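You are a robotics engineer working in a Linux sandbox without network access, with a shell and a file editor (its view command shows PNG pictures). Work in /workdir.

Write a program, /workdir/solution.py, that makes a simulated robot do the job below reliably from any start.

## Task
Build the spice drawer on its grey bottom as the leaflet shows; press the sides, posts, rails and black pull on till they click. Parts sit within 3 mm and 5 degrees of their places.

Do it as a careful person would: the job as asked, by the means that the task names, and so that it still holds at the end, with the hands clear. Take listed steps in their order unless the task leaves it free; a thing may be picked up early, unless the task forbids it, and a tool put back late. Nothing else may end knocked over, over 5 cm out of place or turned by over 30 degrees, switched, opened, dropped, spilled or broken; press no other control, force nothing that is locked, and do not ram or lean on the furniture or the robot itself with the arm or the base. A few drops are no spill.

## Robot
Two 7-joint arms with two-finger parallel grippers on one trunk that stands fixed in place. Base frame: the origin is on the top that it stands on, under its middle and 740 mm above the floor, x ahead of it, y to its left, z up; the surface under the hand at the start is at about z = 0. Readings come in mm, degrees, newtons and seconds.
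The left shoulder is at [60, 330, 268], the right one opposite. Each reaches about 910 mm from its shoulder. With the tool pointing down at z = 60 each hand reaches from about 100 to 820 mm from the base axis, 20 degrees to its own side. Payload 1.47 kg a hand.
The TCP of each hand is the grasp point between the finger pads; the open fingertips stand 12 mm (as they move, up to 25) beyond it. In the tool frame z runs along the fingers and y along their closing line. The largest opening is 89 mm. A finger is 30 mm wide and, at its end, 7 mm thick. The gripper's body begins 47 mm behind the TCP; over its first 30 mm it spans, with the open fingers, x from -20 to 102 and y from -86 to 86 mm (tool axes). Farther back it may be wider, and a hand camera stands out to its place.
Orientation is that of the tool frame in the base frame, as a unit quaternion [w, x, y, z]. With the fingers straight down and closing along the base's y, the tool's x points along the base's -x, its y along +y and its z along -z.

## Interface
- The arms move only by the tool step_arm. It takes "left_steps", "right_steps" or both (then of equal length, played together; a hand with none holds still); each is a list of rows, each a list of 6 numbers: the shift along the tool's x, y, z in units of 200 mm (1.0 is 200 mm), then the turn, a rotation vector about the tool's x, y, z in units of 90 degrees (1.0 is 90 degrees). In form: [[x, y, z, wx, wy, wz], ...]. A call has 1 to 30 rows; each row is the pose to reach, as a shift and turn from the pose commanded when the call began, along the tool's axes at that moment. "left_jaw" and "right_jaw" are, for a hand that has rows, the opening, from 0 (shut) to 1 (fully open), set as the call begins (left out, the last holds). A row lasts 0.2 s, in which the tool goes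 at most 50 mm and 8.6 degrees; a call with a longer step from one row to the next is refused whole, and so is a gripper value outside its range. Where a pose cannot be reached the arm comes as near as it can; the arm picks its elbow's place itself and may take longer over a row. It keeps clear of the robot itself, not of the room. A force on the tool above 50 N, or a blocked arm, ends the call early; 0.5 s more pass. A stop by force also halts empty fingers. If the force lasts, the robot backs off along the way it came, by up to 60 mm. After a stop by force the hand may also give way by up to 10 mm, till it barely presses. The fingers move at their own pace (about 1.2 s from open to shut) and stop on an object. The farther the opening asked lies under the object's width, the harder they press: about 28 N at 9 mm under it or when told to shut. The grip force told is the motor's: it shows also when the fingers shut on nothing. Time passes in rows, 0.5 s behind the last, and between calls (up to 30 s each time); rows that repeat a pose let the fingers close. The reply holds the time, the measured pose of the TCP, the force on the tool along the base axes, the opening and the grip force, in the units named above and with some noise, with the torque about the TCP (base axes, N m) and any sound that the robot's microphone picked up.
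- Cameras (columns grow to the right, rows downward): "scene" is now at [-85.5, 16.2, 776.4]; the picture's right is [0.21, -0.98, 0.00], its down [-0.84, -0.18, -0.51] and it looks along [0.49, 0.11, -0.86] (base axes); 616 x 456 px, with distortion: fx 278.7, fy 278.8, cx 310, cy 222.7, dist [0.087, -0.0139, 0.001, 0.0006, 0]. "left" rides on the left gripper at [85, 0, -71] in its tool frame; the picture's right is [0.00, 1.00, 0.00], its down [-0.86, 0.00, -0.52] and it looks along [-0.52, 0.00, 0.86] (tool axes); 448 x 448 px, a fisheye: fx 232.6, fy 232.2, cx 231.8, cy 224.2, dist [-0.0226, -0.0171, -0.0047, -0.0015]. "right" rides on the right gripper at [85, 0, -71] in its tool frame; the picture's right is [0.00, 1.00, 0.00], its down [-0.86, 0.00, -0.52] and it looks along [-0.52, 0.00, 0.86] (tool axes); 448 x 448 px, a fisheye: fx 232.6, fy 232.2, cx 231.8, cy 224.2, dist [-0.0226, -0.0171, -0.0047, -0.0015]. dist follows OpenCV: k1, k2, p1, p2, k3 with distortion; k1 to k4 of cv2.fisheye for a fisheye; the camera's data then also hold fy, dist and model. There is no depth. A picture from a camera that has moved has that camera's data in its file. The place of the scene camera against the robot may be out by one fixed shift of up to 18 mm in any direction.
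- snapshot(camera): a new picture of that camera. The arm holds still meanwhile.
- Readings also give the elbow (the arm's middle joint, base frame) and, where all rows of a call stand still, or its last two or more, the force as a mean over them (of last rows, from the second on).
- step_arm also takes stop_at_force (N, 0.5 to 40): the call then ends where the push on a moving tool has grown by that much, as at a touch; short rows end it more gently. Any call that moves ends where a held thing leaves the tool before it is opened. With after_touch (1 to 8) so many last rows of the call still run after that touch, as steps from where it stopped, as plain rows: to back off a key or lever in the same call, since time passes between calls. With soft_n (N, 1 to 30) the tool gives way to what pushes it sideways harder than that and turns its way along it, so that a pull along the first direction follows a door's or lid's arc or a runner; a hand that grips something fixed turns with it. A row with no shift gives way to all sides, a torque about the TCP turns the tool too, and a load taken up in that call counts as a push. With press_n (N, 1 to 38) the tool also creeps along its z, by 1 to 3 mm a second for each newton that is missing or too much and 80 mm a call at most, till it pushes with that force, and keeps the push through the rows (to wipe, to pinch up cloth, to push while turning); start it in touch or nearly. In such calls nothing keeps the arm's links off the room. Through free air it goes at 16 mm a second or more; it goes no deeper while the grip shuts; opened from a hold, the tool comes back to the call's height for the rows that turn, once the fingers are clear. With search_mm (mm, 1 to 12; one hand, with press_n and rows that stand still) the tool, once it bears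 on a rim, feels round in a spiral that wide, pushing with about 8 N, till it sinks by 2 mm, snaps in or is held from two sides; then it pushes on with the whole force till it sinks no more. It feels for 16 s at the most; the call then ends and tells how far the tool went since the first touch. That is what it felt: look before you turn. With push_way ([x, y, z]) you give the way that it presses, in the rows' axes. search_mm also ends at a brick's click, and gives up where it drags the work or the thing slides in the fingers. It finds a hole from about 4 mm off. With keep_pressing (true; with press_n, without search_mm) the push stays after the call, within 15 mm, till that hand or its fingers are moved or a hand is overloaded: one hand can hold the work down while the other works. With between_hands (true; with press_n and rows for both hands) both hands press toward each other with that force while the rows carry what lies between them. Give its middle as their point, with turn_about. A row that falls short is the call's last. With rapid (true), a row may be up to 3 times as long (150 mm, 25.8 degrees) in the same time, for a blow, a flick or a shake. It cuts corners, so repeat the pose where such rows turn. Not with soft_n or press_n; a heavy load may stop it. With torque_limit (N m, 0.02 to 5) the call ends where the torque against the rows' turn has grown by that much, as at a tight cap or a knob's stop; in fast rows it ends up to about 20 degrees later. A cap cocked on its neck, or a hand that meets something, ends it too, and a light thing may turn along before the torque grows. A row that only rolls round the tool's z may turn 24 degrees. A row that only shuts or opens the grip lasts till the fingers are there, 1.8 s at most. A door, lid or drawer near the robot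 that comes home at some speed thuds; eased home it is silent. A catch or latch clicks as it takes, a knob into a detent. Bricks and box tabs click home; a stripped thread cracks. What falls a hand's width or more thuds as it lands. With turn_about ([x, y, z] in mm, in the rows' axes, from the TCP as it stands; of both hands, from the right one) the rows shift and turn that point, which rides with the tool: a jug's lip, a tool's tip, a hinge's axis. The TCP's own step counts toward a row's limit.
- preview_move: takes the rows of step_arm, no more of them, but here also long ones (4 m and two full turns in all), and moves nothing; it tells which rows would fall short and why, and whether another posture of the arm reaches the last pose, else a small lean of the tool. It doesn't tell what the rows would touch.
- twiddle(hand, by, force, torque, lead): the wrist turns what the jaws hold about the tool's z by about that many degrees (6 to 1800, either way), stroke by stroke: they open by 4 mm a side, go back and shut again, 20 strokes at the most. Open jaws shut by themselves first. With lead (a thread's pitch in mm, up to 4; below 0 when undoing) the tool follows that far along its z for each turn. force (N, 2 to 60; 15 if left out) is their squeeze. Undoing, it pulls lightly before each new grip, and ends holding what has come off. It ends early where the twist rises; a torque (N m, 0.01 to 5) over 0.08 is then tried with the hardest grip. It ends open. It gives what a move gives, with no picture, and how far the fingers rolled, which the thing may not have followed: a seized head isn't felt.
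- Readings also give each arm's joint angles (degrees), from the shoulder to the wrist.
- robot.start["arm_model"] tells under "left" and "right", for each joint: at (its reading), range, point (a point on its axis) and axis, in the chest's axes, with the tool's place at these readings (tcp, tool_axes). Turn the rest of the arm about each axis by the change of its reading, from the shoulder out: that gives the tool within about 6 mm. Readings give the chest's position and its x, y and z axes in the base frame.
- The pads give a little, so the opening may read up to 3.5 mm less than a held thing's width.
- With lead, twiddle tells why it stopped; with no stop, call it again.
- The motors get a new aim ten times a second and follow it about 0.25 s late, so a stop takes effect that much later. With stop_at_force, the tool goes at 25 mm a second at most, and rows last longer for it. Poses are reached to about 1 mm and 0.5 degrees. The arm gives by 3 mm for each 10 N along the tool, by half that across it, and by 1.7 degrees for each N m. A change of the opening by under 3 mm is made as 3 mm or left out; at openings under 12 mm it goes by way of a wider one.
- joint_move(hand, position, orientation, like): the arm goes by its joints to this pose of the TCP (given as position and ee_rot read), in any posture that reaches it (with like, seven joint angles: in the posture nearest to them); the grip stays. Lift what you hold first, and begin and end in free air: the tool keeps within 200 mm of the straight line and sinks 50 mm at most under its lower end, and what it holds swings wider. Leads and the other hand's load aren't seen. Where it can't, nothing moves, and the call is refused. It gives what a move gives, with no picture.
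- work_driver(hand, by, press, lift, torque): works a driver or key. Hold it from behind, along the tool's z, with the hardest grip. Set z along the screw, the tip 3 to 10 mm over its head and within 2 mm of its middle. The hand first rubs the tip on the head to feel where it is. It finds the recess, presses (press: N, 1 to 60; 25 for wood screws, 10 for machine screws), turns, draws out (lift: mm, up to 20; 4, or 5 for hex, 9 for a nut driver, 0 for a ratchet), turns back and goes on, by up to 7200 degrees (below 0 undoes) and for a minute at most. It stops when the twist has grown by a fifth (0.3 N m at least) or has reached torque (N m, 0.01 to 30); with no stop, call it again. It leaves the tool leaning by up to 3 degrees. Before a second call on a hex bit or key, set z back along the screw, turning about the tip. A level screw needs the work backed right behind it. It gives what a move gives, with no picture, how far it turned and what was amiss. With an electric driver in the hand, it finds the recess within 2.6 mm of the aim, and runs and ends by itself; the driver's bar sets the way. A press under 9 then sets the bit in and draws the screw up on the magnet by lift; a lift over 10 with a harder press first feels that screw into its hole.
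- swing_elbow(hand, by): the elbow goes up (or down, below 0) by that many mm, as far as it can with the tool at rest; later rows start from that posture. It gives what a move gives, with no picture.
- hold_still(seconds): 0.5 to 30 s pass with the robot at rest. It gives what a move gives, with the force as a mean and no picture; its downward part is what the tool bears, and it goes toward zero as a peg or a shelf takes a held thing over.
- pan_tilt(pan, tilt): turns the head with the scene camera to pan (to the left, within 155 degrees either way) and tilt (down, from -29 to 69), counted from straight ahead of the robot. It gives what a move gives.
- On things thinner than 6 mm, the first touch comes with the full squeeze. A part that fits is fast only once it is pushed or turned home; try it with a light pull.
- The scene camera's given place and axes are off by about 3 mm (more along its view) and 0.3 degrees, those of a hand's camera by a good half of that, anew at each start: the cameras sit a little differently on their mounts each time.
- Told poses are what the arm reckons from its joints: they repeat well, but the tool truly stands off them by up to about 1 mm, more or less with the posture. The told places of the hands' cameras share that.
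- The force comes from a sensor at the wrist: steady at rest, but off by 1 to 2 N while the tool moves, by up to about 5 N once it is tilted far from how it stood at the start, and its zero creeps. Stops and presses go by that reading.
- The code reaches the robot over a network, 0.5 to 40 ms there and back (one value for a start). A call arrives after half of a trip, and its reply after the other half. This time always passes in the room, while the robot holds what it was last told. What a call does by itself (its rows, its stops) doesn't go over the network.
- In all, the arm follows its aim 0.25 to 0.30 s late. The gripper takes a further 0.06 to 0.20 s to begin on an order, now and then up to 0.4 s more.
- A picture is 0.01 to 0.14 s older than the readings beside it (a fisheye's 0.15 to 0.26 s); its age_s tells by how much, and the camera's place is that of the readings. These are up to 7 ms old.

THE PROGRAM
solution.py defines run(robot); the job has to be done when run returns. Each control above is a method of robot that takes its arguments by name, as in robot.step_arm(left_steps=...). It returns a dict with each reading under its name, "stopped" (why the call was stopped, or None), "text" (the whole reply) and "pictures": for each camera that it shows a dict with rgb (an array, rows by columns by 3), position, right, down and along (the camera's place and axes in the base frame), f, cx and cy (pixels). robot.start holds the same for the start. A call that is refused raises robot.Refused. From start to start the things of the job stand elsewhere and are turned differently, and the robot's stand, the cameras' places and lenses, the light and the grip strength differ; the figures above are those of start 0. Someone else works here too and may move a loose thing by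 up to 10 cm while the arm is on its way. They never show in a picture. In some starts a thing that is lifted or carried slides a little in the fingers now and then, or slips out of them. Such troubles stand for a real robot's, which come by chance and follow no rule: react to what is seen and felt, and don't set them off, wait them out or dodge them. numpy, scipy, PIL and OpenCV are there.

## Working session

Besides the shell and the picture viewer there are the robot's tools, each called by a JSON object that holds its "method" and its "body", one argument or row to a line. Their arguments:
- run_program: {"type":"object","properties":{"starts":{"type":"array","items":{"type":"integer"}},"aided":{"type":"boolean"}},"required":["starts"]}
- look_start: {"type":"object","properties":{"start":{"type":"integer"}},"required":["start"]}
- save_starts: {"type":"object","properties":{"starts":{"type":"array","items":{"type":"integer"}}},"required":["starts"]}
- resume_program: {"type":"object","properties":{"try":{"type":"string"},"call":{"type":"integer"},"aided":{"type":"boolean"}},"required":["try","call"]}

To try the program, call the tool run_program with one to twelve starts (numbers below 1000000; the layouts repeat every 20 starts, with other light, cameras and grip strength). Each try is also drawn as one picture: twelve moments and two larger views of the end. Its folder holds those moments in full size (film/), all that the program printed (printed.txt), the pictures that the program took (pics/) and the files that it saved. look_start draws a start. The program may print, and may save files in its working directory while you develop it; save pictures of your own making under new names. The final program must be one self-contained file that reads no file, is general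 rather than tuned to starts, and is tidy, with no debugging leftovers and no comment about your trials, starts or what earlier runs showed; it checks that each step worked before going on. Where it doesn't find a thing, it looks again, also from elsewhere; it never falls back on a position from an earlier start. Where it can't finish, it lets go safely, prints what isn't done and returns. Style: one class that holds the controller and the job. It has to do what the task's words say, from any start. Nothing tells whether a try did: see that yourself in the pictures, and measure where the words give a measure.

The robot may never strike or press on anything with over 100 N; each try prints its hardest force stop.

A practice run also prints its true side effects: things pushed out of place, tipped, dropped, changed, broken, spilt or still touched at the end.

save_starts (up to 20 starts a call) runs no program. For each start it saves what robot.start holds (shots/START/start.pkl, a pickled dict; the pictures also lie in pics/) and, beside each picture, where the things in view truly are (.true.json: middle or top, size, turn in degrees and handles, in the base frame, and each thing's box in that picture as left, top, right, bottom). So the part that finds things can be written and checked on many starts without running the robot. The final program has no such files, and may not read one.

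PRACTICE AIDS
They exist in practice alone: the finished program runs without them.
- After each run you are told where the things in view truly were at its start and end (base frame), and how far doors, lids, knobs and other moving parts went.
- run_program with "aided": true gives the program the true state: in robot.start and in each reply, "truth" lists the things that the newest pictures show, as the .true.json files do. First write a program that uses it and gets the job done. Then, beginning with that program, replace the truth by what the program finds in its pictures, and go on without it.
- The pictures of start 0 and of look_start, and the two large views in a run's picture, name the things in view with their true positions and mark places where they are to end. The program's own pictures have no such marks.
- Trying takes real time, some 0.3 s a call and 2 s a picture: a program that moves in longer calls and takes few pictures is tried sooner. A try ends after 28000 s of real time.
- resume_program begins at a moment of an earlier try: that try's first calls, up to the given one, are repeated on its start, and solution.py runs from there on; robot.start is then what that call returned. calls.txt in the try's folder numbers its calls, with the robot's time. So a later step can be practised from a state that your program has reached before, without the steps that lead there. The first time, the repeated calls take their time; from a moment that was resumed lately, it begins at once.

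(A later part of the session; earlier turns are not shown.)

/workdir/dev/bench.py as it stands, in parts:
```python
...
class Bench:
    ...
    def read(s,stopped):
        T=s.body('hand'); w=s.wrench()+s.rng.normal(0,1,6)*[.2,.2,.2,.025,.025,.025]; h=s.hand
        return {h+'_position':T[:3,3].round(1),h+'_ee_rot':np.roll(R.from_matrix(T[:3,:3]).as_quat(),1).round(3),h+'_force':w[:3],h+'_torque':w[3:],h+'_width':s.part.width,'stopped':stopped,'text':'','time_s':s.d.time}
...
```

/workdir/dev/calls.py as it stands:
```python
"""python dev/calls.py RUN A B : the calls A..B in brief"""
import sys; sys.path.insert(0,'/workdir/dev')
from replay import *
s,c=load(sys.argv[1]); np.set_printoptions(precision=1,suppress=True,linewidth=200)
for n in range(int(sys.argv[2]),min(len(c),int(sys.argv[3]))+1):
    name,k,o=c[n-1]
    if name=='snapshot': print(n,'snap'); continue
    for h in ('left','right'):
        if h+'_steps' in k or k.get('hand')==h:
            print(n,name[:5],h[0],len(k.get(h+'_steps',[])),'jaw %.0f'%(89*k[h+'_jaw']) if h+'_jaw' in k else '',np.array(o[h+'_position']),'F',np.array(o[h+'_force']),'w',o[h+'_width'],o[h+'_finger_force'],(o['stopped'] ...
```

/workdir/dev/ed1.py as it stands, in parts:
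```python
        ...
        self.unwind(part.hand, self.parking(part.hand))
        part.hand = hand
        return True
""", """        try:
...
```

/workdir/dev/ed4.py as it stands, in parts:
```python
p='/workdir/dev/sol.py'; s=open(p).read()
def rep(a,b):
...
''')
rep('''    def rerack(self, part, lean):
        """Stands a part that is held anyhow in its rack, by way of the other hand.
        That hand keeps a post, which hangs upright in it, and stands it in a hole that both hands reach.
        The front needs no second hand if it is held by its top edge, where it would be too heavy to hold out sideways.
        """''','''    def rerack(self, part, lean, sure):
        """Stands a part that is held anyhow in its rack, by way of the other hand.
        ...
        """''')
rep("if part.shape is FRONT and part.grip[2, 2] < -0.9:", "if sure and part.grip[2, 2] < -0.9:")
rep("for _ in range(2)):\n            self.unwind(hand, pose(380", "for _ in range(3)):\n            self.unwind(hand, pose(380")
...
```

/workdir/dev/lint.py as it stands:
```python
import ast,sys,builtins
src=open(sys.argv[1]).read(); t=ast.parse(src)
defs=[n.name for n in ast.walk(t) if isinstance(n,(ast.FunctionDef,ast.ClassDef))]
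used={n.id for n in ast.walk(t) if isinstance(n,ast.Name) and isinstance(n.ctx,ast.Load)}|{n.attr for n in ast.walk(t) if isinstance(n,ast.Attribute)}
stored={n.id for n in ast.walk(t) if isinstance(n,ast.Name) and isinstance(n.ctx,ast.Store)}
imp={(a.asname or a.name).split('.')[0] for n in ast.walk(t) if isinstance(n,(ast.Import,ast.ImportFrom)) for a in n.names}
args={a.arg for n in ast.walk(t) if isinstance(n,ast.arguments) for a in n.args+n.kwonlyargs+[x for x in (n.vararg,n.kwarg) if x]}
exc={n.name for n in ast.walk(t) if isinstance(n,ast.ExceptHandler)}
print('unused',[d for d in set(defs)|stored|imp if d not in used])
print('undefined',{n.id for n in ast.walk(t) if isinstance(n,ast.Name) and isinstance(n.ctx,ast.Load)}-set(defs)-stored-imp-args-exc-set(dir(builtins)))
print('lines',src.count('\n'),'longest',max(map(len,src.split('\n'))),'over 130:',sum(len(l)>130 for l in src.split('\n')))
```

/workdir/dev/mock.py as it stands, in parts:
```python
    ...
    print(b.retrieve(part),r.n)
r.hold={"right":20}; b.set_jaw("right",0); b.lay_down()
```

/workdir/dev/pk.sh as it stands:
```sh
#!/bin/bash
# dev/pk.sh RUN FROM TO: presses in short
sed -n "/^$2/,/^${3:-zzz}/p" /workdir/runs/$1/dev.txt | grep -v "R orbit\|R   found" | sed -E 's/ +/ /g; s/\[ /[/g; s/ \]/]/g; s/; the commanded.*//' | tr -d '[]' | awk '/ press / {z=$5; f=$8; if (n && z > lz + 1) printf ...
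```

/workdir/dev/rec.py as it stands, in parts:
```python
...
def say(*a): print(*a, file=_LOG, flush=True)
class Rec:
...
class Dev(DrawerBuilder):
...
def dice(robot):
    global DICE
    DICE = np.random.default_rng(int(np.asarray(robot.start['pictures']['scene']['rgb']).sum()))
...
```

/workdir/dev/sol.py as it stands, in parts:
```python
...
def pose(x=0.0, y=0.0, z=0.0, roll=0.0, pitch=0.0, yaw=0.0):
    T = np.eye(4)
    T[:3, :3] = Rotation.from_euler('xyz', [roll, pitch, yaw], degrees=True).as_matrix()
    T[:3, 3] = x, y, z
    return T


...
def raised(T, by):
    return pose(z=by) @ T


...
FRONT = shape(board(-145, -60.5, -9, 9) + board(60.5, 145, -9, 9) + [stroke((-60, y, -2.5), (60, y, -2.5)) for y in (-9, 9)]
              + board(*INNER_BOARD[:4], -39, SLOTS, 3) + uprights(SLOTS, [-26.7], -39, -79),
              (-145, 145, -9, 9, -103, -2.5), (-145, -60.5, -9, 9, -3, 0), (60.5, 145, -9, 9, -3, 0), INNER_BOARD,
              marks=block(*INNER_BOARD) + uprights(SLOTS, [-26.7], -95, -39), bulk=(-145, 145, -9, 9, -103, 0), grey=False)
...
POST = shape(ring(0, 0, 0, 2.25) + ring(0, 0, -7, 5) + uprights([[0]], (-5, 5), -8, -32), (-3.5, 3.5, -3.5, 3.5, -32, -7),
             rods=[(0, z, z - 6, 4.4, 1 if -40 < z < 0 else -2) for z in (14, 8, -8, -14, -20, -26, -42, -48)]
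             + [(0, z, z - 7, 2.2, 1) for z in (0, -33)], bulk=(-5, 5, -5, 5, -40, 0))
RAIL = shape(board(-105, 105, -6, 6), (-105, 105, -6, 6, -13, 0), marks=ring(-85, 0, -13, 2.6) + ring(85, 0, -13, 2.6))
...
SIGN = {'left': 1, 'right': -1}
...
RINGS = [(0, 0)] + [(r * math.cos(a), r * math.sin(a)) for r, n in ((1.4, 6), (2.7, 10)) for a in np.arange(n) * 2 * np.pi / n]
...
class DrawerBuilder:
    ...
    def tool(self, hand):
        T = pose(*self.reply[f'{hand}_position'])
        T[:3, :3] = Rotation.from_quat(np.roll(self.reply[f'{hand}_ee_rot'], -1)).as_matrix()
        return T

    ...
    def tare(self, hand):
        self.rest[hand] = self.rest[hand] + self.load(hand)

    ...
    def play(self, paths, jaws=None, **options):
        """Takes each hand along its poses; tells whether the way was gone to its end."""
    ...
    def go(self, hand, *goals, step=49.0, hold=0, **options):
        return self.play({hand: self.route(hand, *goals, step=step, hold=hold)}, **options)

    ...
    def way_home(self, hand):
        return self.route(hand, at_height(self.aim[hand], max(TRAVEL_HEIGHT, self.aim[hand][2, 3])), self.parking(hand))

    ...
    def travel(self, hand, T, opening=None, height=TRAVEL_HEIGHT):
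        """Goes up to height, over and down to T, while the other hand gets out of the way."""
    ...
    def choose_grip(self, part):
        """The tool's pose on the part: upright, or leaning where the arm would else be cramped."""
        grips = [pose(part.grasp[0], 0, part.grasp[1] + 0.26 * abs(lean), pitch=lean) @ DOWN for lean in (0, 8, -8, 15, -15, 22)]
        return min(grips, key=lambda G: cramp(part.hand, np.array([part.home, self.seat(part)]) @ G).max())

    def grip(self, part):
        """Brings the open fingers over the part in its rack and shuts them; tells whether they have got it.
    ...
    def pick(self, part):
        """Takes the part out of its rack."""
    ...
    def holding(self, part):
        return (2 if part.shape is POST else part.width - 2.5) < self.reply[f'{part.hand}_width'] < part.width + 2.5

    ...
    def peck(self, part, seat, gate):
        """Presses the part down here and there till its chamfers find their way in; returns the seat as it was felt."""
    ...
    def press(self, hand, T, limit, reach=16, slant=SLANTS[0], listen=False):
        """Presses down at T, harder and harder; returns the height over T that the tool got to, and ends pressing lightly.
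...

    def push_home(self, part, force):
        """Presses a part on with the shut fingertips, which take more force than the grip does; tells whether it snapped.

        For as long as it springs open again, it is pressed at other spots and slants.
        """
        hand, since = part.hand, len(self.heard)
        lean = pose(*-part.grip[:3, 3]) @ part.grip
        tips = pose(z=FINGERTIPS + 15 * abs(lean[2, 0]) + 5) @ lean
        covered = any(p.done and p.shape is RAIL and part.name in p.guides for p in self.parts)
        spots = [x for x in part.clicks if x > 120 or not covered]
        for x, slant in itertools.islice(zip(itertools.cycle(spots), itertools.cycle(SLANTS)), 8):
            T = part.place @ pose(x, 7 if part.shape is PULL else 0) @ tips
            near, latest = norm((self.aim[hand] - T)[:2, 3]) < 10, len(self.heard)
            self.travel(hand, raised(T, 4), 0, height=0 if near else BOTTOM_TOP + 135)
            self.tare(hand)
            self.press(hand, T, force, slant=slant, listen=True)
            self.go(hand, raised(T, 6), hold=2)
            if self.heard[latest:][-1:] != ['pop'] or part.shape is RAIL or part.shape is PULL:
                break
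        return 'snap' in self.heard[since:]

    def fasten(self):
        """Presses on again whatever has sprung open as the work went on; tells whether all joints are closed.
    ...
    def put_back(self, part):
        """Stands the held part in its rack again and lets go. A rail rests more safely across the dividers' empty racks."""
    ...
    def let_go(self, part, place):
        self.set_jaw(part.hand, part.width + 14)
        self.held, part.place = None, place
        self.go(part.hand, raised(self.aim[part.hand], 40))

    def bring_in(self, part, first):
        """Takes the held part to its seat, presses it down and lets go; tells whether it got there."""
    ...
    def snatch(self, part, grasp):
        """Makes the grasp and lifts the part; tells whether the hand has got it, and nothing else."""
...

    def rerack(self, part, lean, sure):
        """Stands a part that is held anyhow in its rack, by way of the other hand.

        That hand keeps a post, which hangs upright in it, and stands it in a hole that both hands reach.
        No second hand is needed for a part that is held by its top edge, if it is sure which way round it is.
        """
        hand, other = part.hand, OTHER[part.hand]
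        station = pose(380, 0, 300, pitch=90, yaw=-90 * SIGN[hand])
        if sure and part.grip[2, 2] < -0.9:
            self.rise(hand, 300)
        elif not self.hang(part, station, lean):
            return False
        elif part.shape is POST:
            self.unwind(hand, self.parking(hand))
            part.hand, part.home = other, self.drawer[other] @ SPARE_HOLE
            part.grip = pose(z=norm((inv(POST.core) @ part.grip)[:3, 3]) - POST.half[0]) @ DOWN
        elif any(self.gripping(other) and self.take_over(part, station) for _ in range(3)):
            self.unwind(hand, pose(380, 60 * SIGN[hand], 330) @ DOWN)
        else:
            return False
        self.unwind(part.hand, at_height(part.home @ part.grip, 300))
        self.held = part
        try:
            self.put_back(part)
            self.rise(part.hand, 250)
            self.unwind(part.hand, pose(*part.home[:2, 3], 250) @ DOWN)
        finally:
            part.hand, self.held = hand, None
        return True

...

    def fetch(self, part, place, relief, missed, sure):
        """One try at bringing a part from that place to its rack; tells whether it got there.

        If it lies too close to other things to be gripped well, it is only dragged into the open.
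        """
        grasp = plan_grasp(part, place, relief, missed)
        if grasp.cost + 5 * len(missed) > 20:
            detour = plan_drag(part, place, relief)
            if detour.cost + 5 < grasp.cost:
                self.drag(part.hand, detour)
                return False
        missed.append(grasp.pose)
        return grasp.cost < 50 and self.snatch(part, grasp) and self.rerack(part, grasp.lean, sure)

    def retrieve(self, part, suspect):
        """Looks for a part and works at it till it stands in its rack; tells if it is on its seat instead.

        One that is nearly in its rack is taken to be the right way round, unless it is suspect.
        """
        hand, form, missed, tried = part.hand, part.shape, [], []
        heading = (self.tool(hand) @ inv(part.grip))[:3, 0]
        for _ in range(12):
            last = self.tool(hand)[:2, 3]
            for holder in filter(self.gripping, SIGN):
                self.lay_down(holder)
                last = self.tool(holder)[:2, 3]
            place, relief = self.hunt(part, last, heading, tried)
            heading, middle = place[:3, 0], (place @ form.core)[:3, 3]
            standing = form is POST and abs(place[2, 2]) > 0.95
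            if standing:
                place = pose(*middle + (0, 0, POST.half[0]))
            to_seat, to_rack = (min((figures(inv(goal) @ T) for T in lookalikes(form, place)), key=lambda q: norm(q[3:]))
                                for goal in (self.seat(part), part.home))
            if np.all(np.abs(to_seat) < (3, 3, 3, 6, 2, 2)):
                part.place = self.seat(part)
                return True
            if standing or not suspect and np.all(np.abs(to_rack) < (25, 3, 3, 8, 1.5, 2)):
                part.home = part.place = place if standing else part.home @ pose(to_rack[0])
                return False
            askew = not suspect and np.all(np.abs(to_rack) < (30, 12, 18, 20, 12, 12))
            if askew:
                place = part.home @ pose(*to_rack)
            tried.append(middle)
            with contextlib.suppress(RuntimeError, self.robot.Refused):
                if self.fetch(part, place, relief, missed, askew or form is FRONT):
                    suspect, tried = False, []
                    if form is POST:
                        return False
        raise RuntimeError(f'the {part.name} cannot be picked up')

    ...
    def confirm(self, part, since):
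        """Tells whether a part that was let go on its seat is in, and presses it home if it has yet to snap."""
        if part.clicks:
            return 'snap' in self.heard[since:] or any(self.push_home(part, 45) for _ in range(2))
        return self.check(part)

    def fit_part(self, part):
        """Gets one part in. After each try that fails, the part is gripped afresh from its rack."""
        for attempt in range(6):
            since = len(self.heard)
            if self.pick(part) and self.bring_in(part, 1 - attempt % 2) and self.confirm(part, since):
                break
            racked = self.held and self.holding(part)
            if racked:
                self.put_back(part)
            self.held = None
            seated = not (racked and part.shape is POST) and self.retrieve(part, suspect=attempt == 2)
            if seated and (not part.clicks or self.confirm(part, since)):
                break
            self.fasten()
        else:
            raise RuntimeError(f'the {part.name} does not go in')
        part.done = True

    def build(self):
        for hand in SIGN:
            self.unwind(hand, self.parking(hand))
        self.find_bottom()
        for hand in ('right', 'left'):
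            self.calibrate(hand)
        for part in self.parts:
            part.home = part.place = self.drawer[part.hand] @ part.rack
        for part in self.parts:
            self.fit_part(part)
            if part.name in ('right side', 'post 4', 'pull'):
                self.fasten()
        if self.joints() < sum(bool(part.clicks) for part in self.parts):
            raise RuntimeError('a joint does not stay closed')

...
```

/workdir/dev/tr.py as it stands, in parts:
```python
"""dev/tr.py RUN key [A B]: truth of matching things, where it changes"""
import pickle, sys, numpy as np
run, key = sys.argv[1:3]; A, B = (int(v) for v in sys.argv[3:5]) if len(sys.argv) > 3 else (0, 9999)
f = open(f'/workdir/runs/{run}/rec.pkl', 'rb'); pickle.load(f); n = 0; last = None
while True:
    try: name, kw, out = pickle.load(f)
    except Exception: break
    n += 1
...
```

```bash
cd /workdir; cat > dev/ed5.py <<'EOF'
p='/workdir/dev/sol.py'; s=open(p).read()
def rep(a,b):
    global s
    assert s.count(a)==1,(s.count(a),a)
    s=s.replace(a,b)
rep("def rerack(self, part, lean, sure):", "def rerack(self, part, lean):")
rep("        No second hand is needed for a part that is held by its top edge, if it is sure which way round it is.\n",
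    "        The front needs no second hand if it is held by its top edge, where it would be too heavy to hold out sideways.\n")
rep("if sure and part.grip[2, 2] < -0.9:", "if part.shape is FRONT and part.grip[2, 2] < -0.9:")
rep("            part.hand, self.held = hand, None\n", "            part.hand = hand\n")
rep("def fetch(self, part, place, relief, missed, sure):", "def fetch(self, part, place, relief, missed, askew):")
rep('''        If it lies too close to other things to be gripped well, it is only dragged into the open.
''','''        If it lies too close to other things to be gripped well, it is only dragged into the open.
        If it is merely askew in its rack, it is lifted and set down again.
''')
rep('''        return grasp.cost < 50 and self.snatch(part, grasp) and self.rerack(part, grasp.lean, sure)
''','''        if grasp.cost > 50 or not self.snatch(part, grasp):
            return False
        if not askew or part.grip[2, 2] > -0.9:
            return self.rerack(part, grasp.lean)
        self.held = part
        self.put_back(part)
        return True
''')
rep("            last = self.tool(hand)[:2, 3]\n            for holder", "            self.held, last = None, self.tool(hand)[:2, 3]\n            for holder")
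rep("askew = not suspect and np.all(", "askew = not suspect and form is not RAIL and np.all(")
rep("askew or form is FRONT)", "askew)")
a=s.index("    def fit_part(self, part):"); b=s.index("    def build(self):")
s=s[:a]+'''    def fit_part(self, part):
        """Gets one part in. After each try that fails, the part is gripped afresh from its rack.

        One that keeps coming back is suspected of being the wrong way round.
        """
        returns = 0
        for attempt in range(7):
            since = len(self.heard)
            if self.pick(part) and self.bring_in(part, 1 - attempt % 2) and self.confirm(part, since):
                break
            racked = self.held is part and self.holding(part)
            if racked:
                self.put_back(part)
                returns += 1
            seated = not (racked and part.shape is POST) and self.retrieve(part, suspect=racked and returns % 3 == 2)
            if seated and (not part.clicks or self.confirm(part, since)):
                break
            self.fasten()
        else:
            raise RuntimeError(f'the {part.name} does not go in')
        part.done = True

'''+s[b:]
open(p,'w').write(s)
EOF
python dev/ed5.py; python dev/lint.py dev/sol.py; sed -i 's/b.lay_down()/b.lay_down("left")/' dev/mock.py; cd dev; timeout 500 python mock.py | tail -5; cat state.py | head -40
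```

```text
unused ['_', '__init__']
undefined set()
lines 1410 longest 130 over 130: 0
    jm unwind <module> left [340. 450. 280. 180.   0.   0.] [-23. -34.   0. 139.  -0.  75. -23.] 
    jm unwind <module> right [ 340. -420.  280.  180.    0.    0.] [-18. -37.  -0. 141.   0.  76. -18.] 
left side
"""python dev/state.py RUN N : the builder's state after call N of a run -> dev/state.pkl"""
import sys, pickle; sys.path.insert(0,'/workdir/dev')
from replay import *
class Halt(Exception): pass
def state(run,n):
    m=module(f'/workdir/runs/{run}/solution.py'); r=Fake(run)
    class B(m.DrawerBuilder):
        def take(s,reply):
            super().take(reply)
            if r.n>=n: raise Halt
    b=B(r)
    try: b.build()
    except Halt: pass
    assert r.n==n,r.n
    return m,b
if __name__=='__main__':
    m,b=state(sys.argv[1],int(sys.argv[2]))
    d={k:v for k,v in b.__dict__.items() if k not in('robot','parts','held','reply')}
    d['parts']=[{k:v for k,v in p.__dict__.items() if k in('place','done','grip')} for p in b.parts]; d['held']=None if b.held is None else b.held.name
    pickle.dump(d,open('/workdir/dev/state.pkl','wb'))Traceback (most recent call last):
  File "/workdir/dev/mock.py", line 57, in <module>
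    print(b.retrieve(part),r.n)
          ~~~~~~~~~~^^^^^^
TypeError: DrawerBuilder.retrieve() missing 1 required positional argument: 'suspect'
```

```bash
cd /workdir; cat > dev/ed6.py <<'EOF'
p='/workdir/dev/sol.py'; s=open(p).read()
def rep(a,b):
    global s
    assert s.count(a)==1,(s.count(a),a)
    s=s.replace(a,b)
rep('''    def push_home(self, part, force):''','''    def reseat(self, part):
        """Grips a side whose pegs have jumped out of their holes, between two dividers, and feels them in again."""
        seat = part.place
        part.home, part.grasp = raised(seat, 6), (28, 4)
        if self.pick(part):
            self.go(part.hand, raised(seat @ part.grip, 14), step=5, hold=2)
            self.tare(part.hand)
            self.peck(part, seat, part.gates[0])
            self.let_go(part, seat)
        part.place = seat

    def push_home(self, part, force):''')
rep('''            self.press(hand, T, force, slant=slant, listen=True)
            self.go(hand, raised(T, 6), hold=2)
            if self.heard''','''            height = self.press(hand, T, force, slant=slant, listen=True)
            self.go(hand, raised(T, 6), hold=2)
            if height > -1 and part.done and 'bottom' in part.guides:
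                self.reseat(part)
                break
            if self.heard''')
open(p,'w').write(s)
EOF
python dev/ed6.py; sed -i 's/b.retrieve(part)/b.retrieve(part, False)/' dev/mock.py; cd dev; timeout 280 python mock.py | tail -3; cd ..; sed -n 768,775p runs/035_start55/calls.txt | cut -c1-100; cat dev/replay.py | head -30; grep -n "^ *#77[0-9]\|mount" runs/035_start55/dev.txt
```

```text
    jm unwind rerack right [ 235. -333.  250.  180.    0.    0.] [ -1. -66.  -0. 159.   0.  87.  -1.] 
False 76
    jm unwind lay_down left [ 323. -190.  321.  180.    0.    0.] [63. 22.  0. 73.  0. 85. 63.] 
768 1280.1 s step_arm
769 1281.1 s step_arm
770 1281.8 s step_arm
771 1282.8 s step_arm
772 1284.0 s step_arm
773 1287.7 s step_arm
774 1291.0 s step_arm
775 1292.2 s step_arm
import pickle, sys, numpy as np, importlib.util, os
def load(run):
    f=open(f'/workdir/runs/{run}/rec.pkl','rb'); start=pickle.load(f); calls=[]
    while True:
        try: calls.append(pickle.load(f))
        except EOFError: break
    return start,calls
def module(path):
    src=open(path).read().split('# ---- development only')[0]
    import types; m=types.ModuleType('m'); exec(src,m.__dict__); return m
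class Fake:
    class Refused(Exception): pass
    def __init__(s,run): s.start,s.calls=load(run); s.n=0; s.hook=None
    def __getattr__(s,name):
        def call(**kw):
            nm,k,out=s.calls[s.n]; assert nm==name,(nm,name,s.n); s.n+=1
            if s.hook: s.hook(s.n,nm,k,out)
            return out
        return call
2:   mount right [-0.16  0.29  1.36 -0.12  0.12  0.06]
3:   mount right [-0.17  0.29  1.37 -0.12  0.12  0.06]
4:   mount left [ 0.92 -2.43 -0.12 -0.11  0.2   0.07]
5:   mount left [ 0.8  -2.42 -0.11 -0.11  0.23  0.07]
9:   mount left [ 1.82 -2.47 -0.11 -0.12  0.06 -0.03]
58:   mount right [-0.83  0.25  1.37 -0.13  0.25  0.04]
376:     #770 press [0.3 0.7 1.9] [-0.1 -0.6 14.7]
378:     #775 press [-0.   0.5  1.4] [-3.6  0.4  7.9]
379:     #776 press [-0.   0.2  1.3] [-3.2  0.8 15.8]
380:     #777 press [-0.   0.1  1.3] [-2.  -0.4 18.6]
381:     #778 press [ 0.1 -0.1  1.5] [-1.2  0.4 20.5]
```

```bash
cd /workdir; cat > dev/x10.py <<'EOF'

def run(robot):
    dice(robot); b = Dev(Rec(robot))
    b.mount = {'left': pose(1.82, -2.47, -0.11, -0.12, 0.06, -0.03), 'right': pose(-0.83, 0.25, 1.37, -0.13, 0.25, 0.04)}
    b.drawer = dict.fromkeys(SIGN, pose(323, 170, 31))
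    for n, p in enumerate(b.parts):
        p.home = p.place = b.drawer[p.hand] @ p.rack
        if n < 9:
            p.done, p.place = True, b.seat(p); p.grip = b.choose_grip(p)
    say('fasten', b.fasten())
    for p in b.parts[9:11]: b.fit_part(p)
    b.play({hand: b.way_home(hand) for hand in SIGN})
EOF
cat dev/sol.py dev/rec.py dev/x10.py > solution.py; ls -la solution.py
```

```text
-rw-r--r-- 1 agent agent 83592 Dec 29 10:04 solution.py
```

{"method": "resume_program", "body": {
  "try": "035_start55",
  "call": 772,
  "aided": true
}}

```text
start 55: the program crashed; ended at 1284 s after 0 calls; force stops 0; side effects: none; picture: runs/040_start55/film.png
truly, at the start (base frame, mm): drawer back middle [305.0, -182.0, 43.0], turned 0.0 degrees; oak drawer front middle [305.0, 599.0, 71.0], turned 180.0 degrees; oak divider middle [305.0, 402.0, 38.0], turned 0.0 degrees; oak divider middle [305.0, 442.0, 38.0], turned 0.0 degrees; oak divider middle [305.0, 482.0, 38.0], turned 0.0 degrees; walnut divider middle [305.0, -62.0, 38.0], turned 0.0 degrees; walnut divider middle [305.0, -102.0, 38.0], turned 0.0 degrees; walnut divider middle [305.0, -142.0, 38.0], turned 0.0 degrees; left drawer side middle [305.0, 360.0, 50.0], turned -90.0 degrees; right drawer side middle [305.0, -20.0, 50.0], turned -90.0 degrees; rail post middle [395.0, 535.0, 39.0], turned -90.0 degrees; rail post middle [440.0, 535.0, 39.0], turned -90.0 degrees; rail post middle [355.0, -235.0, 39.0], turned -90.0 degrees; rail post middle [410.0, -235.0, 39.0], turned -90.0 degrees; gallery rail middle [255.0, 533.0, 34.0], turned -90.0 degrees; gallery rail middle [255.0, -282.0, 34.0], turned -90.0 degrees
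truly, at the end (base frame, mm): drawer back middle [443.0, 171.0, 59.0], turned -90.0 degrees; oak drawer front middle [194.0, 174.0, 75.0], turned -90.0 degrees; oak divider middle [324.0, 114.0, 54.0], turned -1.0 degrees; oak divider middle [324.0, 172.0, 54.0], turned -1.0 degrees; oak divider middle [324.0, 231.0, 54.0], turned -1.0 degrees; walnut divider middle [380.0, 172.0, 54.0], turned -90.0 degrees; walnut divider middle [324.0, 173.0, 54.0], turned -90.0 degrees; walnut divider middle [304.0, -141.0, 38.0], turned 180.0 degrees; left drawer side middle [325.0, 298.0, 60.0], turned -91.0 degrees; right drawer side middle [325.0, 47.0, 60.0], turned -91.0 degrees; rail post middle [393.0, 515.0, 31.0], turned 19.0 degrees; rail post middle [441.0, 535.0, 39.0], turned -90.0 degrees; rail post middle [355.0, -235.0, 39.0], turned -90.0 degrees; rail post middle [410.0, -235.0, 39.0], turned -90.0 degrees; gallery rail middle [257.0, 510.0, 21.0], turned 88.0 degrees; gallery rail middle [255.0, -281.0, 34.0], turned -90.0 degrees
Traceback (most recent call last):
  File "solution.py", line 1557, in run
    dice(robot); b = Dev(Rec(robot))
    ~~~~^^^^^^^
  File "solution.py", line 1547, in dice
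    DICE = np.random.default_rng(int(np.asarray(robot.start['pictures']['scene']['rgb']).sum()))
                                                ~~~~~~~~~~~~~~~~~~~~~~~^^^^^^^^^
KeyError: 'scene'
```

```bash
cd /workdir; sed -i 's/dice(robot); //' dev/x10.py; cat dev/sol.py dev/rec.py dev/x10.py > solution.py; tail -12 solution.py | head -3
```

```text
def run(robot):
    b = Dev(Rec(robot))
```

{"method": "resume_program", "body": {
  "try": "035_start55",
  "call": 772,
  "aided": true
}}

```text
start 55: the program crashed; ended at 2603 s after 679 calls; force stops 0; side effects: none; picture: runs/041_start55/film.png
truly, at the start (base frame, mm): drawer back middle [305.0, -182.0, 43.0], turned 0.0 degrees; oak drawer front middle [305.0, 599.0, 71.0], turned 180.0 degrees; oak divider middle [305.0, 402.0, 38.0], turned 0.0 degrees; oak divider middle [305.0, 442.0, 38.0], turned 0.0 degrees; oak divider middle [305.0, 482.0, 38.0], turned 0.0 degrees; walnut divider middle [305.0, -62.0, 38.0], turned 0.0 degrees; walnut divider middle [305.0, -102.0, 38.0], turned 0.0 degrees; walnut divider middle [305.0, -142.0, 38.0], turned 0.0 degrees; left drawer side middle [305.0, 360.0, 50.0], turned -90.0 degrees; right drawer side middle [305.0, -20.0, 50.0], turned -90.0 degrees; rail post middle [395.0, 535.0, 39.0], turned -90.0 degrees; rail post middle [440.0, 535.0, 39.0], turned -90.0 degrees; rail post middle [355.0, -235.0, 39.0], turned -90.0 degrees; rail post middle [410.0, -235.0, 39.0], turned -90.0 degrees; gallery rail middle [255.0, 533.0, 34.0], turned -90.0 degrees; gallery rail middle [255.0, -282.0, 34.0], turned -90.0 degrees
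truly, at the end (base frame, mm): drawer back middle [441.0, 169.0, 59.0], turned -90.0 degrees; oak drawer front middle [190.0, 171.0, 74.0], turned -91.0 degrees; oak divider middle [322.0, 111.0, 54.0], turned 0.0 degrees; oak divider middle [321.0, 170.0, 54.0], turned 0.0 degrees; oak divider middle [322.0, 228.0, 54.0], turned 0.0 degrees; walnut divider middle [378.0, 170.0, 54.0], turned -90.0 degrees; walnut divider middle [322.0, 170.0, 54.0], turned -90.0 degrees; walnut divider middle [265.0, 170.0, 54.0], turned 90.0 degrees; left drawer side middle [324.0, 295.0, 54.0], turned -90.0 degrees; right drawer side middle [339.0, -22.0, 34.0], turned 23.0 degrees; rail post middle [393.0, 515.0, 31.0], turned 19.0 degrees; rail post middle [441.0, 535.0, 39.0], turned -90.0 degrees; rail post middle [245.0, 84.0, 36.0], turned -142.0 degrees; rail post middle [410.0, -235.0, 39.0], turned -90.0 degrees; gallery rail middle [257.0, 510.0, 21.0], turned 87.0 degrees; gallery rail middle [255.0, -281.0, 34.0], turned -90.0 degrees
Traceback (most recent call last):
  File "solution.py", line 1565, in run
    for p in b.parts[9:11]: b.fit_part(p)
                            ~~~~~~~~~~^^^
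  File "solution.py", line 1473, in fit_part
    super().fit_part(part)
    ~~~~~~~~~~~~~~~~^^^^^^
  File "solution.py", line 1380, in fit_part
    seated = not (racked and part.shape is POST) and self.retrieve(part, suspect=racked and returns % 3 == 2)
                                                     ~~~~~~~~~~~~~^^^^^^^^^^^^^^^^^^^^^^^^^^^^^^^^^^^^^^^^^^^
  File "solution.py", line 1512, in retrieve
    t = s.reply['time_s']; say('  R retrieve', part.name, '#%d' % s.robot.n); r = super().retrieve(part, suspect); say('  R retrieved', r, '%.0f s' % (s.reply['time_s'] - t)); return r
                                                                                  ~~~~~~~~~~~~~~~~^^^^^^^^^^^^^^^
  File "solution.py", line 1356, in retrieve
    raise RuntimeError(f'the {part.name} cannot be picked up')
RuntimeError: the post 1 cannot be picked up
```

```bash
cd /workdir; ls -d runs/04*; python dev/lint.py dev/sol.py; bash dev/pk.sh 041_start55 FASTEN "walnut" | head -70
```

```text
runs/040_start55
runs/041_start55
unused ['__init__', '_']
undefined set()
lines 1424 longest 130 over 130: 0
FASTEN 0 1284.0 #0
 push_home left side (14,) 0
 (0.3,-0.3) 1.6/13.9
 fit locate 2.17 3.14 -0.12 0. 0. -0.87 0.26 78
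 fit locate 1.86 -0.45 0.02 0. 0. 0.34 0.37 77
 push_home right side (14,) 0
 (0.6,0.4) 1.7/14.4
 straightened -18. -37. 0. 141. 0. 76. -18.
 fit locate 4.98 0.61 -0.24 0. 0. -0.53 0.79 78
 push_home left side (20,) 0
 (0.3,-0.5) 1.4/20.8
 fit locate 1.83 2.92 -0.14 0. 0. -0.89 0.26 78
 fit locate 2.34 3.3 0.19 0. 0. 0.08 0.43 75
 push_home right side (20,) 0
 (-1.2,2.3) 5./20.9
 straightened -18. -37. 0. 141. 0. 76. -18.
 fit locate 0.21 -1.09 0.14 0. 0. 0.29 0.71 78
 push_home left side (14,) 0
 (1.4,0.) 1.7/13.3
 fit locate 1.16 3.22 0.21 0. 0. -0.92 0.78 78
 (0.1,0.5) -2.8/9.1 (-0.8,0.7) -10.3/9.9
 push_home right side (14,) 0
 (-0.4,-0.3) -18./0.2
 push_home left side (32,) 0
 (-0.6,-0.3) -4./8.
 heard snap 1441.5
 (-0.4,0.) -5.2/12.6
 push_home right side (32,) 0
 (-1.1,-0.5) -18.1/0.4
 push_home left side (20,) 0
 (-0.4,-0.1) -5.1/22.
 push_home right side (20,) 0
 (-0.1,0.) -17.3/0.3
 fastened False 1
fasten False
walnut divider 3 1491.2 #143
```

```bash
cd /workdir; python dev/calls.py 041_start55 14 62 | cut -c1-150; python dev/tr.py 041_start55 side 0 140
```

```text
14 step_ r 3  [323.6  46.4 118.2] F [-0.5 -1.3 10.5] w 0.0 22.8  
15 step_ r 2  [323.6  46.4 118.2] F [ 1.4  0.5 12.9] w 0.0 22.3  
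16 step_ r 1  [323.6  46.4 118.2] F [ 1.  -0.1 15.4] w 0.0 21.8  
17 step_ r 2  [323.6  46.5 118.3] F [1.  1.1 5.3] w 0.0 22.2  
18 step_ r 3  [323.1  45.8 122. ] F [0.9 0.5 1.1] w 0.0 22.9  
19 step_ r 12  [ 340.9 -421.2  279.4] F [0.9 0.7 1.3] w 0.0 23.2  
20 joint r 0  [ 340.  -420.5  279.5] F [1.  0.7 1.4] w 0.0 23.2  
21 step_ r 14 jaw 30 [350.2  46.1 166.9] F [0.5 0.4 1.3] w 30.0 0.1  
22 snap
23 step_ r 1  [355.8  46.  124.3] F [0.8 0.7 1.6] w 30.0 0.1  
24 step_ r 6  [356.3  46.3  96.5] F [0.7 0.5 1.3] w 30.0 0.0  
25 step_ r 1 jaw 0 [356.4  46.6  96.5] F [0.8 1.2 1.3] w 14.1 28.0  
26 step_ r 2  [355.8  46.2 111.7] F [ 1.3  0.  -2.3] w 14.1 28.4  
27 step_ r 4  [351.7  45.4 104. ] F [ 2.6 -0.3 -2.5] w 14.1 27.8  
28 step_ r 2  [351.9  46.  102.6] F [ 0.2 -0.3  2.2] w 14.1 28.0  
29 step_ r 1 jaw 28 [352.   45.8 101.5] F [1.  0.4 1.1] w 27.9 0.0  
30 step_ r 1  [351.8  45.4 142. ] F [0.9 0.3 1. ] w 27.9 0.1  
31 step_ r 11  [ 341.2 -419.3  279. ] F [0.8 0.7 1.3] w 27.9 0.1  
32 step_ l 10 jaw 0 [323.2 294.4 120.9] F [-0.2 -0.8  0.8] w 0.0 22.5  
33 step_ l 4  [323.5 293.8 117.9] F [-3.5  0.3  8.7] w 0.0 22.1  
34 step_ l 3  [323.3 293.7 117.9] F [ 0.3 -0.6 14.9] w 0.0 22.0  
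35 step_ l 2  [323.3 293.6 117.9] F [ 0.5  1.1 18.7] w 0.0 21.9  
36 step_ l 1  [323.3 293.5 117.9] F [-0.8  1.2 21.1] w 0.0 21.9  
37 step_ l 3  [323.4 293.6 117.9] F [ 0.7 -1.   4.8] w 0.0 22.2  
38 step_ l 3  [322.9 293.5 122. ] F [-0.1 -0.9  0.4] w 0.0 22.3  
39 step_ l 6 jaw 30 [350.9 293.6 167.1] F [-0.2 -0.6  0.8] w 30.0 0.0  
40 snap
41 step_ l 7 jaw 30 [326.3 294.  192. ] F [-0.1 -0.7  0.5] w 30.0 0.1  
42 snap
43 step_ l 7  [339.6 550.5 279.6] F [ 0.2 -0.7  0.4] w 30.0 0.0  
44 step_ r 14 jaw 0 [322.3  48.5 122.4] F [-0.3 -0.9  4.8] w 0.0 22.1  
45 step_ r 4  [321.4  48.8 121.3] F [-6.9 -3.3 19.1] w 0.0 21.3  
46 step_ r 3  [321.4  48.3 121.3] F [-1.1  2.1 19.8] w 0.0 21.8  
47 step_ r 2  [321.8  48.3 121.5] F [-2.4  0.7 24.5] w 0.0 22.6  
48 step_ r 3  [321.9  48.  121.5] F [-1.9  1.4  8.7] w 0.0 21.1  
49 step_ r 3  [323.2  46.  121.8] F [-1.   1.1  4.1] w 0.0 23.1  
50 step_ r 12  [ 340.6 -422.1  279.8] F [0.6 0.7 1.2] w 0.0 22.9  
51 joint r 0  [ 340.4 -419.6  279.7] F [0.8 0.6 1.1] w 0.0 22.6  
52 step_ r 14 jaw 30 [350.7  46.3 167.3] F [0.6 0.8 1. ] w 30.0 0.0  
53 snap
54 step_ r 1  [351.4  45.3 124.1] F [ 0.  -0.1  1.1] w 30.0 0.1  
55 step_ r 6  [351.2  44.4  97.1] F [0.8 0.4 1.1] w 30.0 0.0  
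56 step_ r 1 jaw 0 [351.2  44.9  97.3] F [0.7 2.  1.1] w 14.1 27.9  
57 step_ r 2  [351.2  45.1 112.3] F [ 0.7  0.  -2. ] w 14.1 27.9  
58 step_ r 4  [351.4  46.  110.9] F [-4.7 -5.5 12.7] w 14.1 27.9  
59 step_ r 2  [351.3  45.8 109.4] F [-5.9 -7.8 18.1] w 14.1 27.4  
60 step_ r 1 jaw 28 [351.2  45.8 109.2] F [0.6 0.4 1.1] w 27.9 0.1  
61 step_ r 1  [350.9  45.3 141.7] F [0.7 0.4 0.9] w 27.9 0.1  
62 step_ r 11  [ 340.5 -419.4  279.5] F [0.6 0.5 1.2] w 27.9 0.1  
9 left draw [325, 298, 60] t4; right dra [325, 47, 60] t3
40 left draw [325, 298, 60] t4; right dra [321, 46, 65] t1
69 left draw [324, 297, 63] t1; right dra [321, 42, 73] t3
```

```bash
cd /workdir; cat > dev/ed7.py <<'EOF'
p='/workdir/dev/sol.py'; s=open(p).read()
a=s.index("    def reseat(self, part):"); b=s.index("    def push_home(self, part, force):")
s=s[:a]+'''    def reseat(self, part):
        """Grips a side whose pegs have jumped onto the rims of their holes, between two dividers, and rubs them in again."""
        hand = part.hand
        part.home, part.grasp = raised(part.place, 6), (28, 4)
        part.grip = self.choose_grip(part)
        self.travel(hand, raised(part.home @ part.grip, 27), part.width + 16)
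        if self.grip(part):
            for rub in RINGS:
                T = part.place @ pose(*rub, 6) @ part.grip
                self.go(hand, raised(T, 1), hold=1)
                if self.press(hand, T, 10, reach=5) < -3.5:
                    break
            self.let_go(part, part.place)

'''+s[b:]
open(p,'w').write(s)
EOF
python dev/ed7.py; sed -i '/b.parts\[9:11\]/d' dev/x10.py; cat dev/sol.py dev/rec.py dev/x10.py > solution.py; tail -4 solution.py
```

```text
        if n < 9:
            p.done, p.place = True, b.seat(p); p.grip = b.choose_grip(p)
    say('fasten', b.fasten())
    b.play({hand: b.way_home(hand) for hand in SIGN})
```

{"method": "resume_program", "body": {
  "try": "035_start55",
  "call": 772,
  "aided": true
}}

```text
start 55: the program ran to its end; ended at 1360 s after 56 calls; force stops 0; side effects: none; picture: runs/042_start55/film.png
truly, at the start (base frame, mm): drawer back middle [305.0, -182.0, 43.0], turned 0.0 degrees; oak drawer front middle [305.0, 599.0, 71.0], turned 180.0 degrees; oak divider middle [305.0, 402.0, 38.0], turned 0.0 degrees; oak divider middle [305.0, 442.0, 38.0], turned 0.0 degrees; oak divider middle [305.0, 482.0, 38.0], turned 0.0 degrees; walnut divider middle [305.0, -62.0, 38.0], turned 0.0 degrees; walnut divider middle [305.0, -102.0, 38.0], turned 0.0 degrees; walnut divider middle [305.0, -142.0, 38.0], turned 0.0 degrees; left drawer side middle [305.0, 360.0, 50.0], turned -90.0 degrees; right drawer side middle [305.0, -20.0, 50.0], turned -90.0 degrees; rail post middle [395.0, 535.0, 39.0], turned -90.0 degrees; rail post middle [440.0, 535.0, 39.0], turned -90.0 degrees; rail post middle [355.0, -235.0, 39.0], turned -90.0 degrees; rail post middle [410.0, -235.0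, 39.0], turned -90.0 degrees; gallery rail middle [255.0, 533.0, 34.0], turned -90.0 degrees; gallery rail middle [255.0, -282.0, 34.0], turned -90.0 degrees
truly, at the end (base frame, mm): drawer back middle [441.0, 171.0, 59.0], turned -90.0 degrees; oak drawer front middle [192.0, 171.0, 74.0], turned -90.0 degrees; oak divider middle [323.0, 112.0, 54.0], turned 0.0 degrees; oak divider middle [323.0, 171.0, 54.0], turned 0.0 degrees; oak divider middle [323.0, 229.0, 54.0], turned 0.0 degrees; walnut divider middle [380.0, 171.0, 54.0], turned -90.0 degrees; walnut divider middle [323.0, 171.0, 54.0], turned -90.0 degrees; walnut divider middle [304.0, -141.0, 38.0], turned 180.0 degrees; left drawer side middle [323.0, 295.0, 54.0], turned -90.0 degrees; right drawer side middle [323.0, 47.0, 54.0], turned -90.0 degrees; rail post middle [393.0, 515.0, 31.0], turned 19.0 degrees; rail post middle [441.0, 535.0, 39.0], turned -90.0 degrees; rail post middle [355.0, -235.0, 39.0], turned -90.0 degrees; rail post middle [410.0, -235.0, 39.0], turned -90.0 degrees; gallery rail middle [257.0, 510.0, 21.0], turned 87.0 degrees; gallery rail middle [255.0, -281.0, 34.0], turned -90.0 degrees
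```

```bash
cd /workdir; bash dev/pk.sh 042_start55 FASTEN
```

```text
FASTEN 0 1284.0 #0
 push_home left side (14,) 0
 (-0.7,1.) -3.9/12.5
 push_home right side (14,) 0
 (-0.1,-0.6) -3.5/9.1
 heard snap 1340.0
 (-0.2,-0.8) -4.5/14.3
 push_home left side (20,) 0
 (-0.7,-0.4) -4.3/13.6
 heard snap 1354.8
 (-0.9,-0.3) -4.9/17.
 fastened True 2
fasten True
```

```bash
cd /workdir; cp dev/sol.py dev/sol_v10.py; cat > dev/x7.py <<'EOF'

def run(robot):
    global FAR
    FAR = 0.15
    dice(robot); b = Dev(Rec(robot))
    names = [str(n) for n in DICE.choice([p.name for p in b.parts], 3, replace=False)]
    say('plan', names); DROPS.extend(names)
    b.run()
EOF
cat dev/sol.py dev/rec.py dev/x7.py > solution.py; python -c "import solution"; rm -f dev.txt
```

```text
(no output)
```

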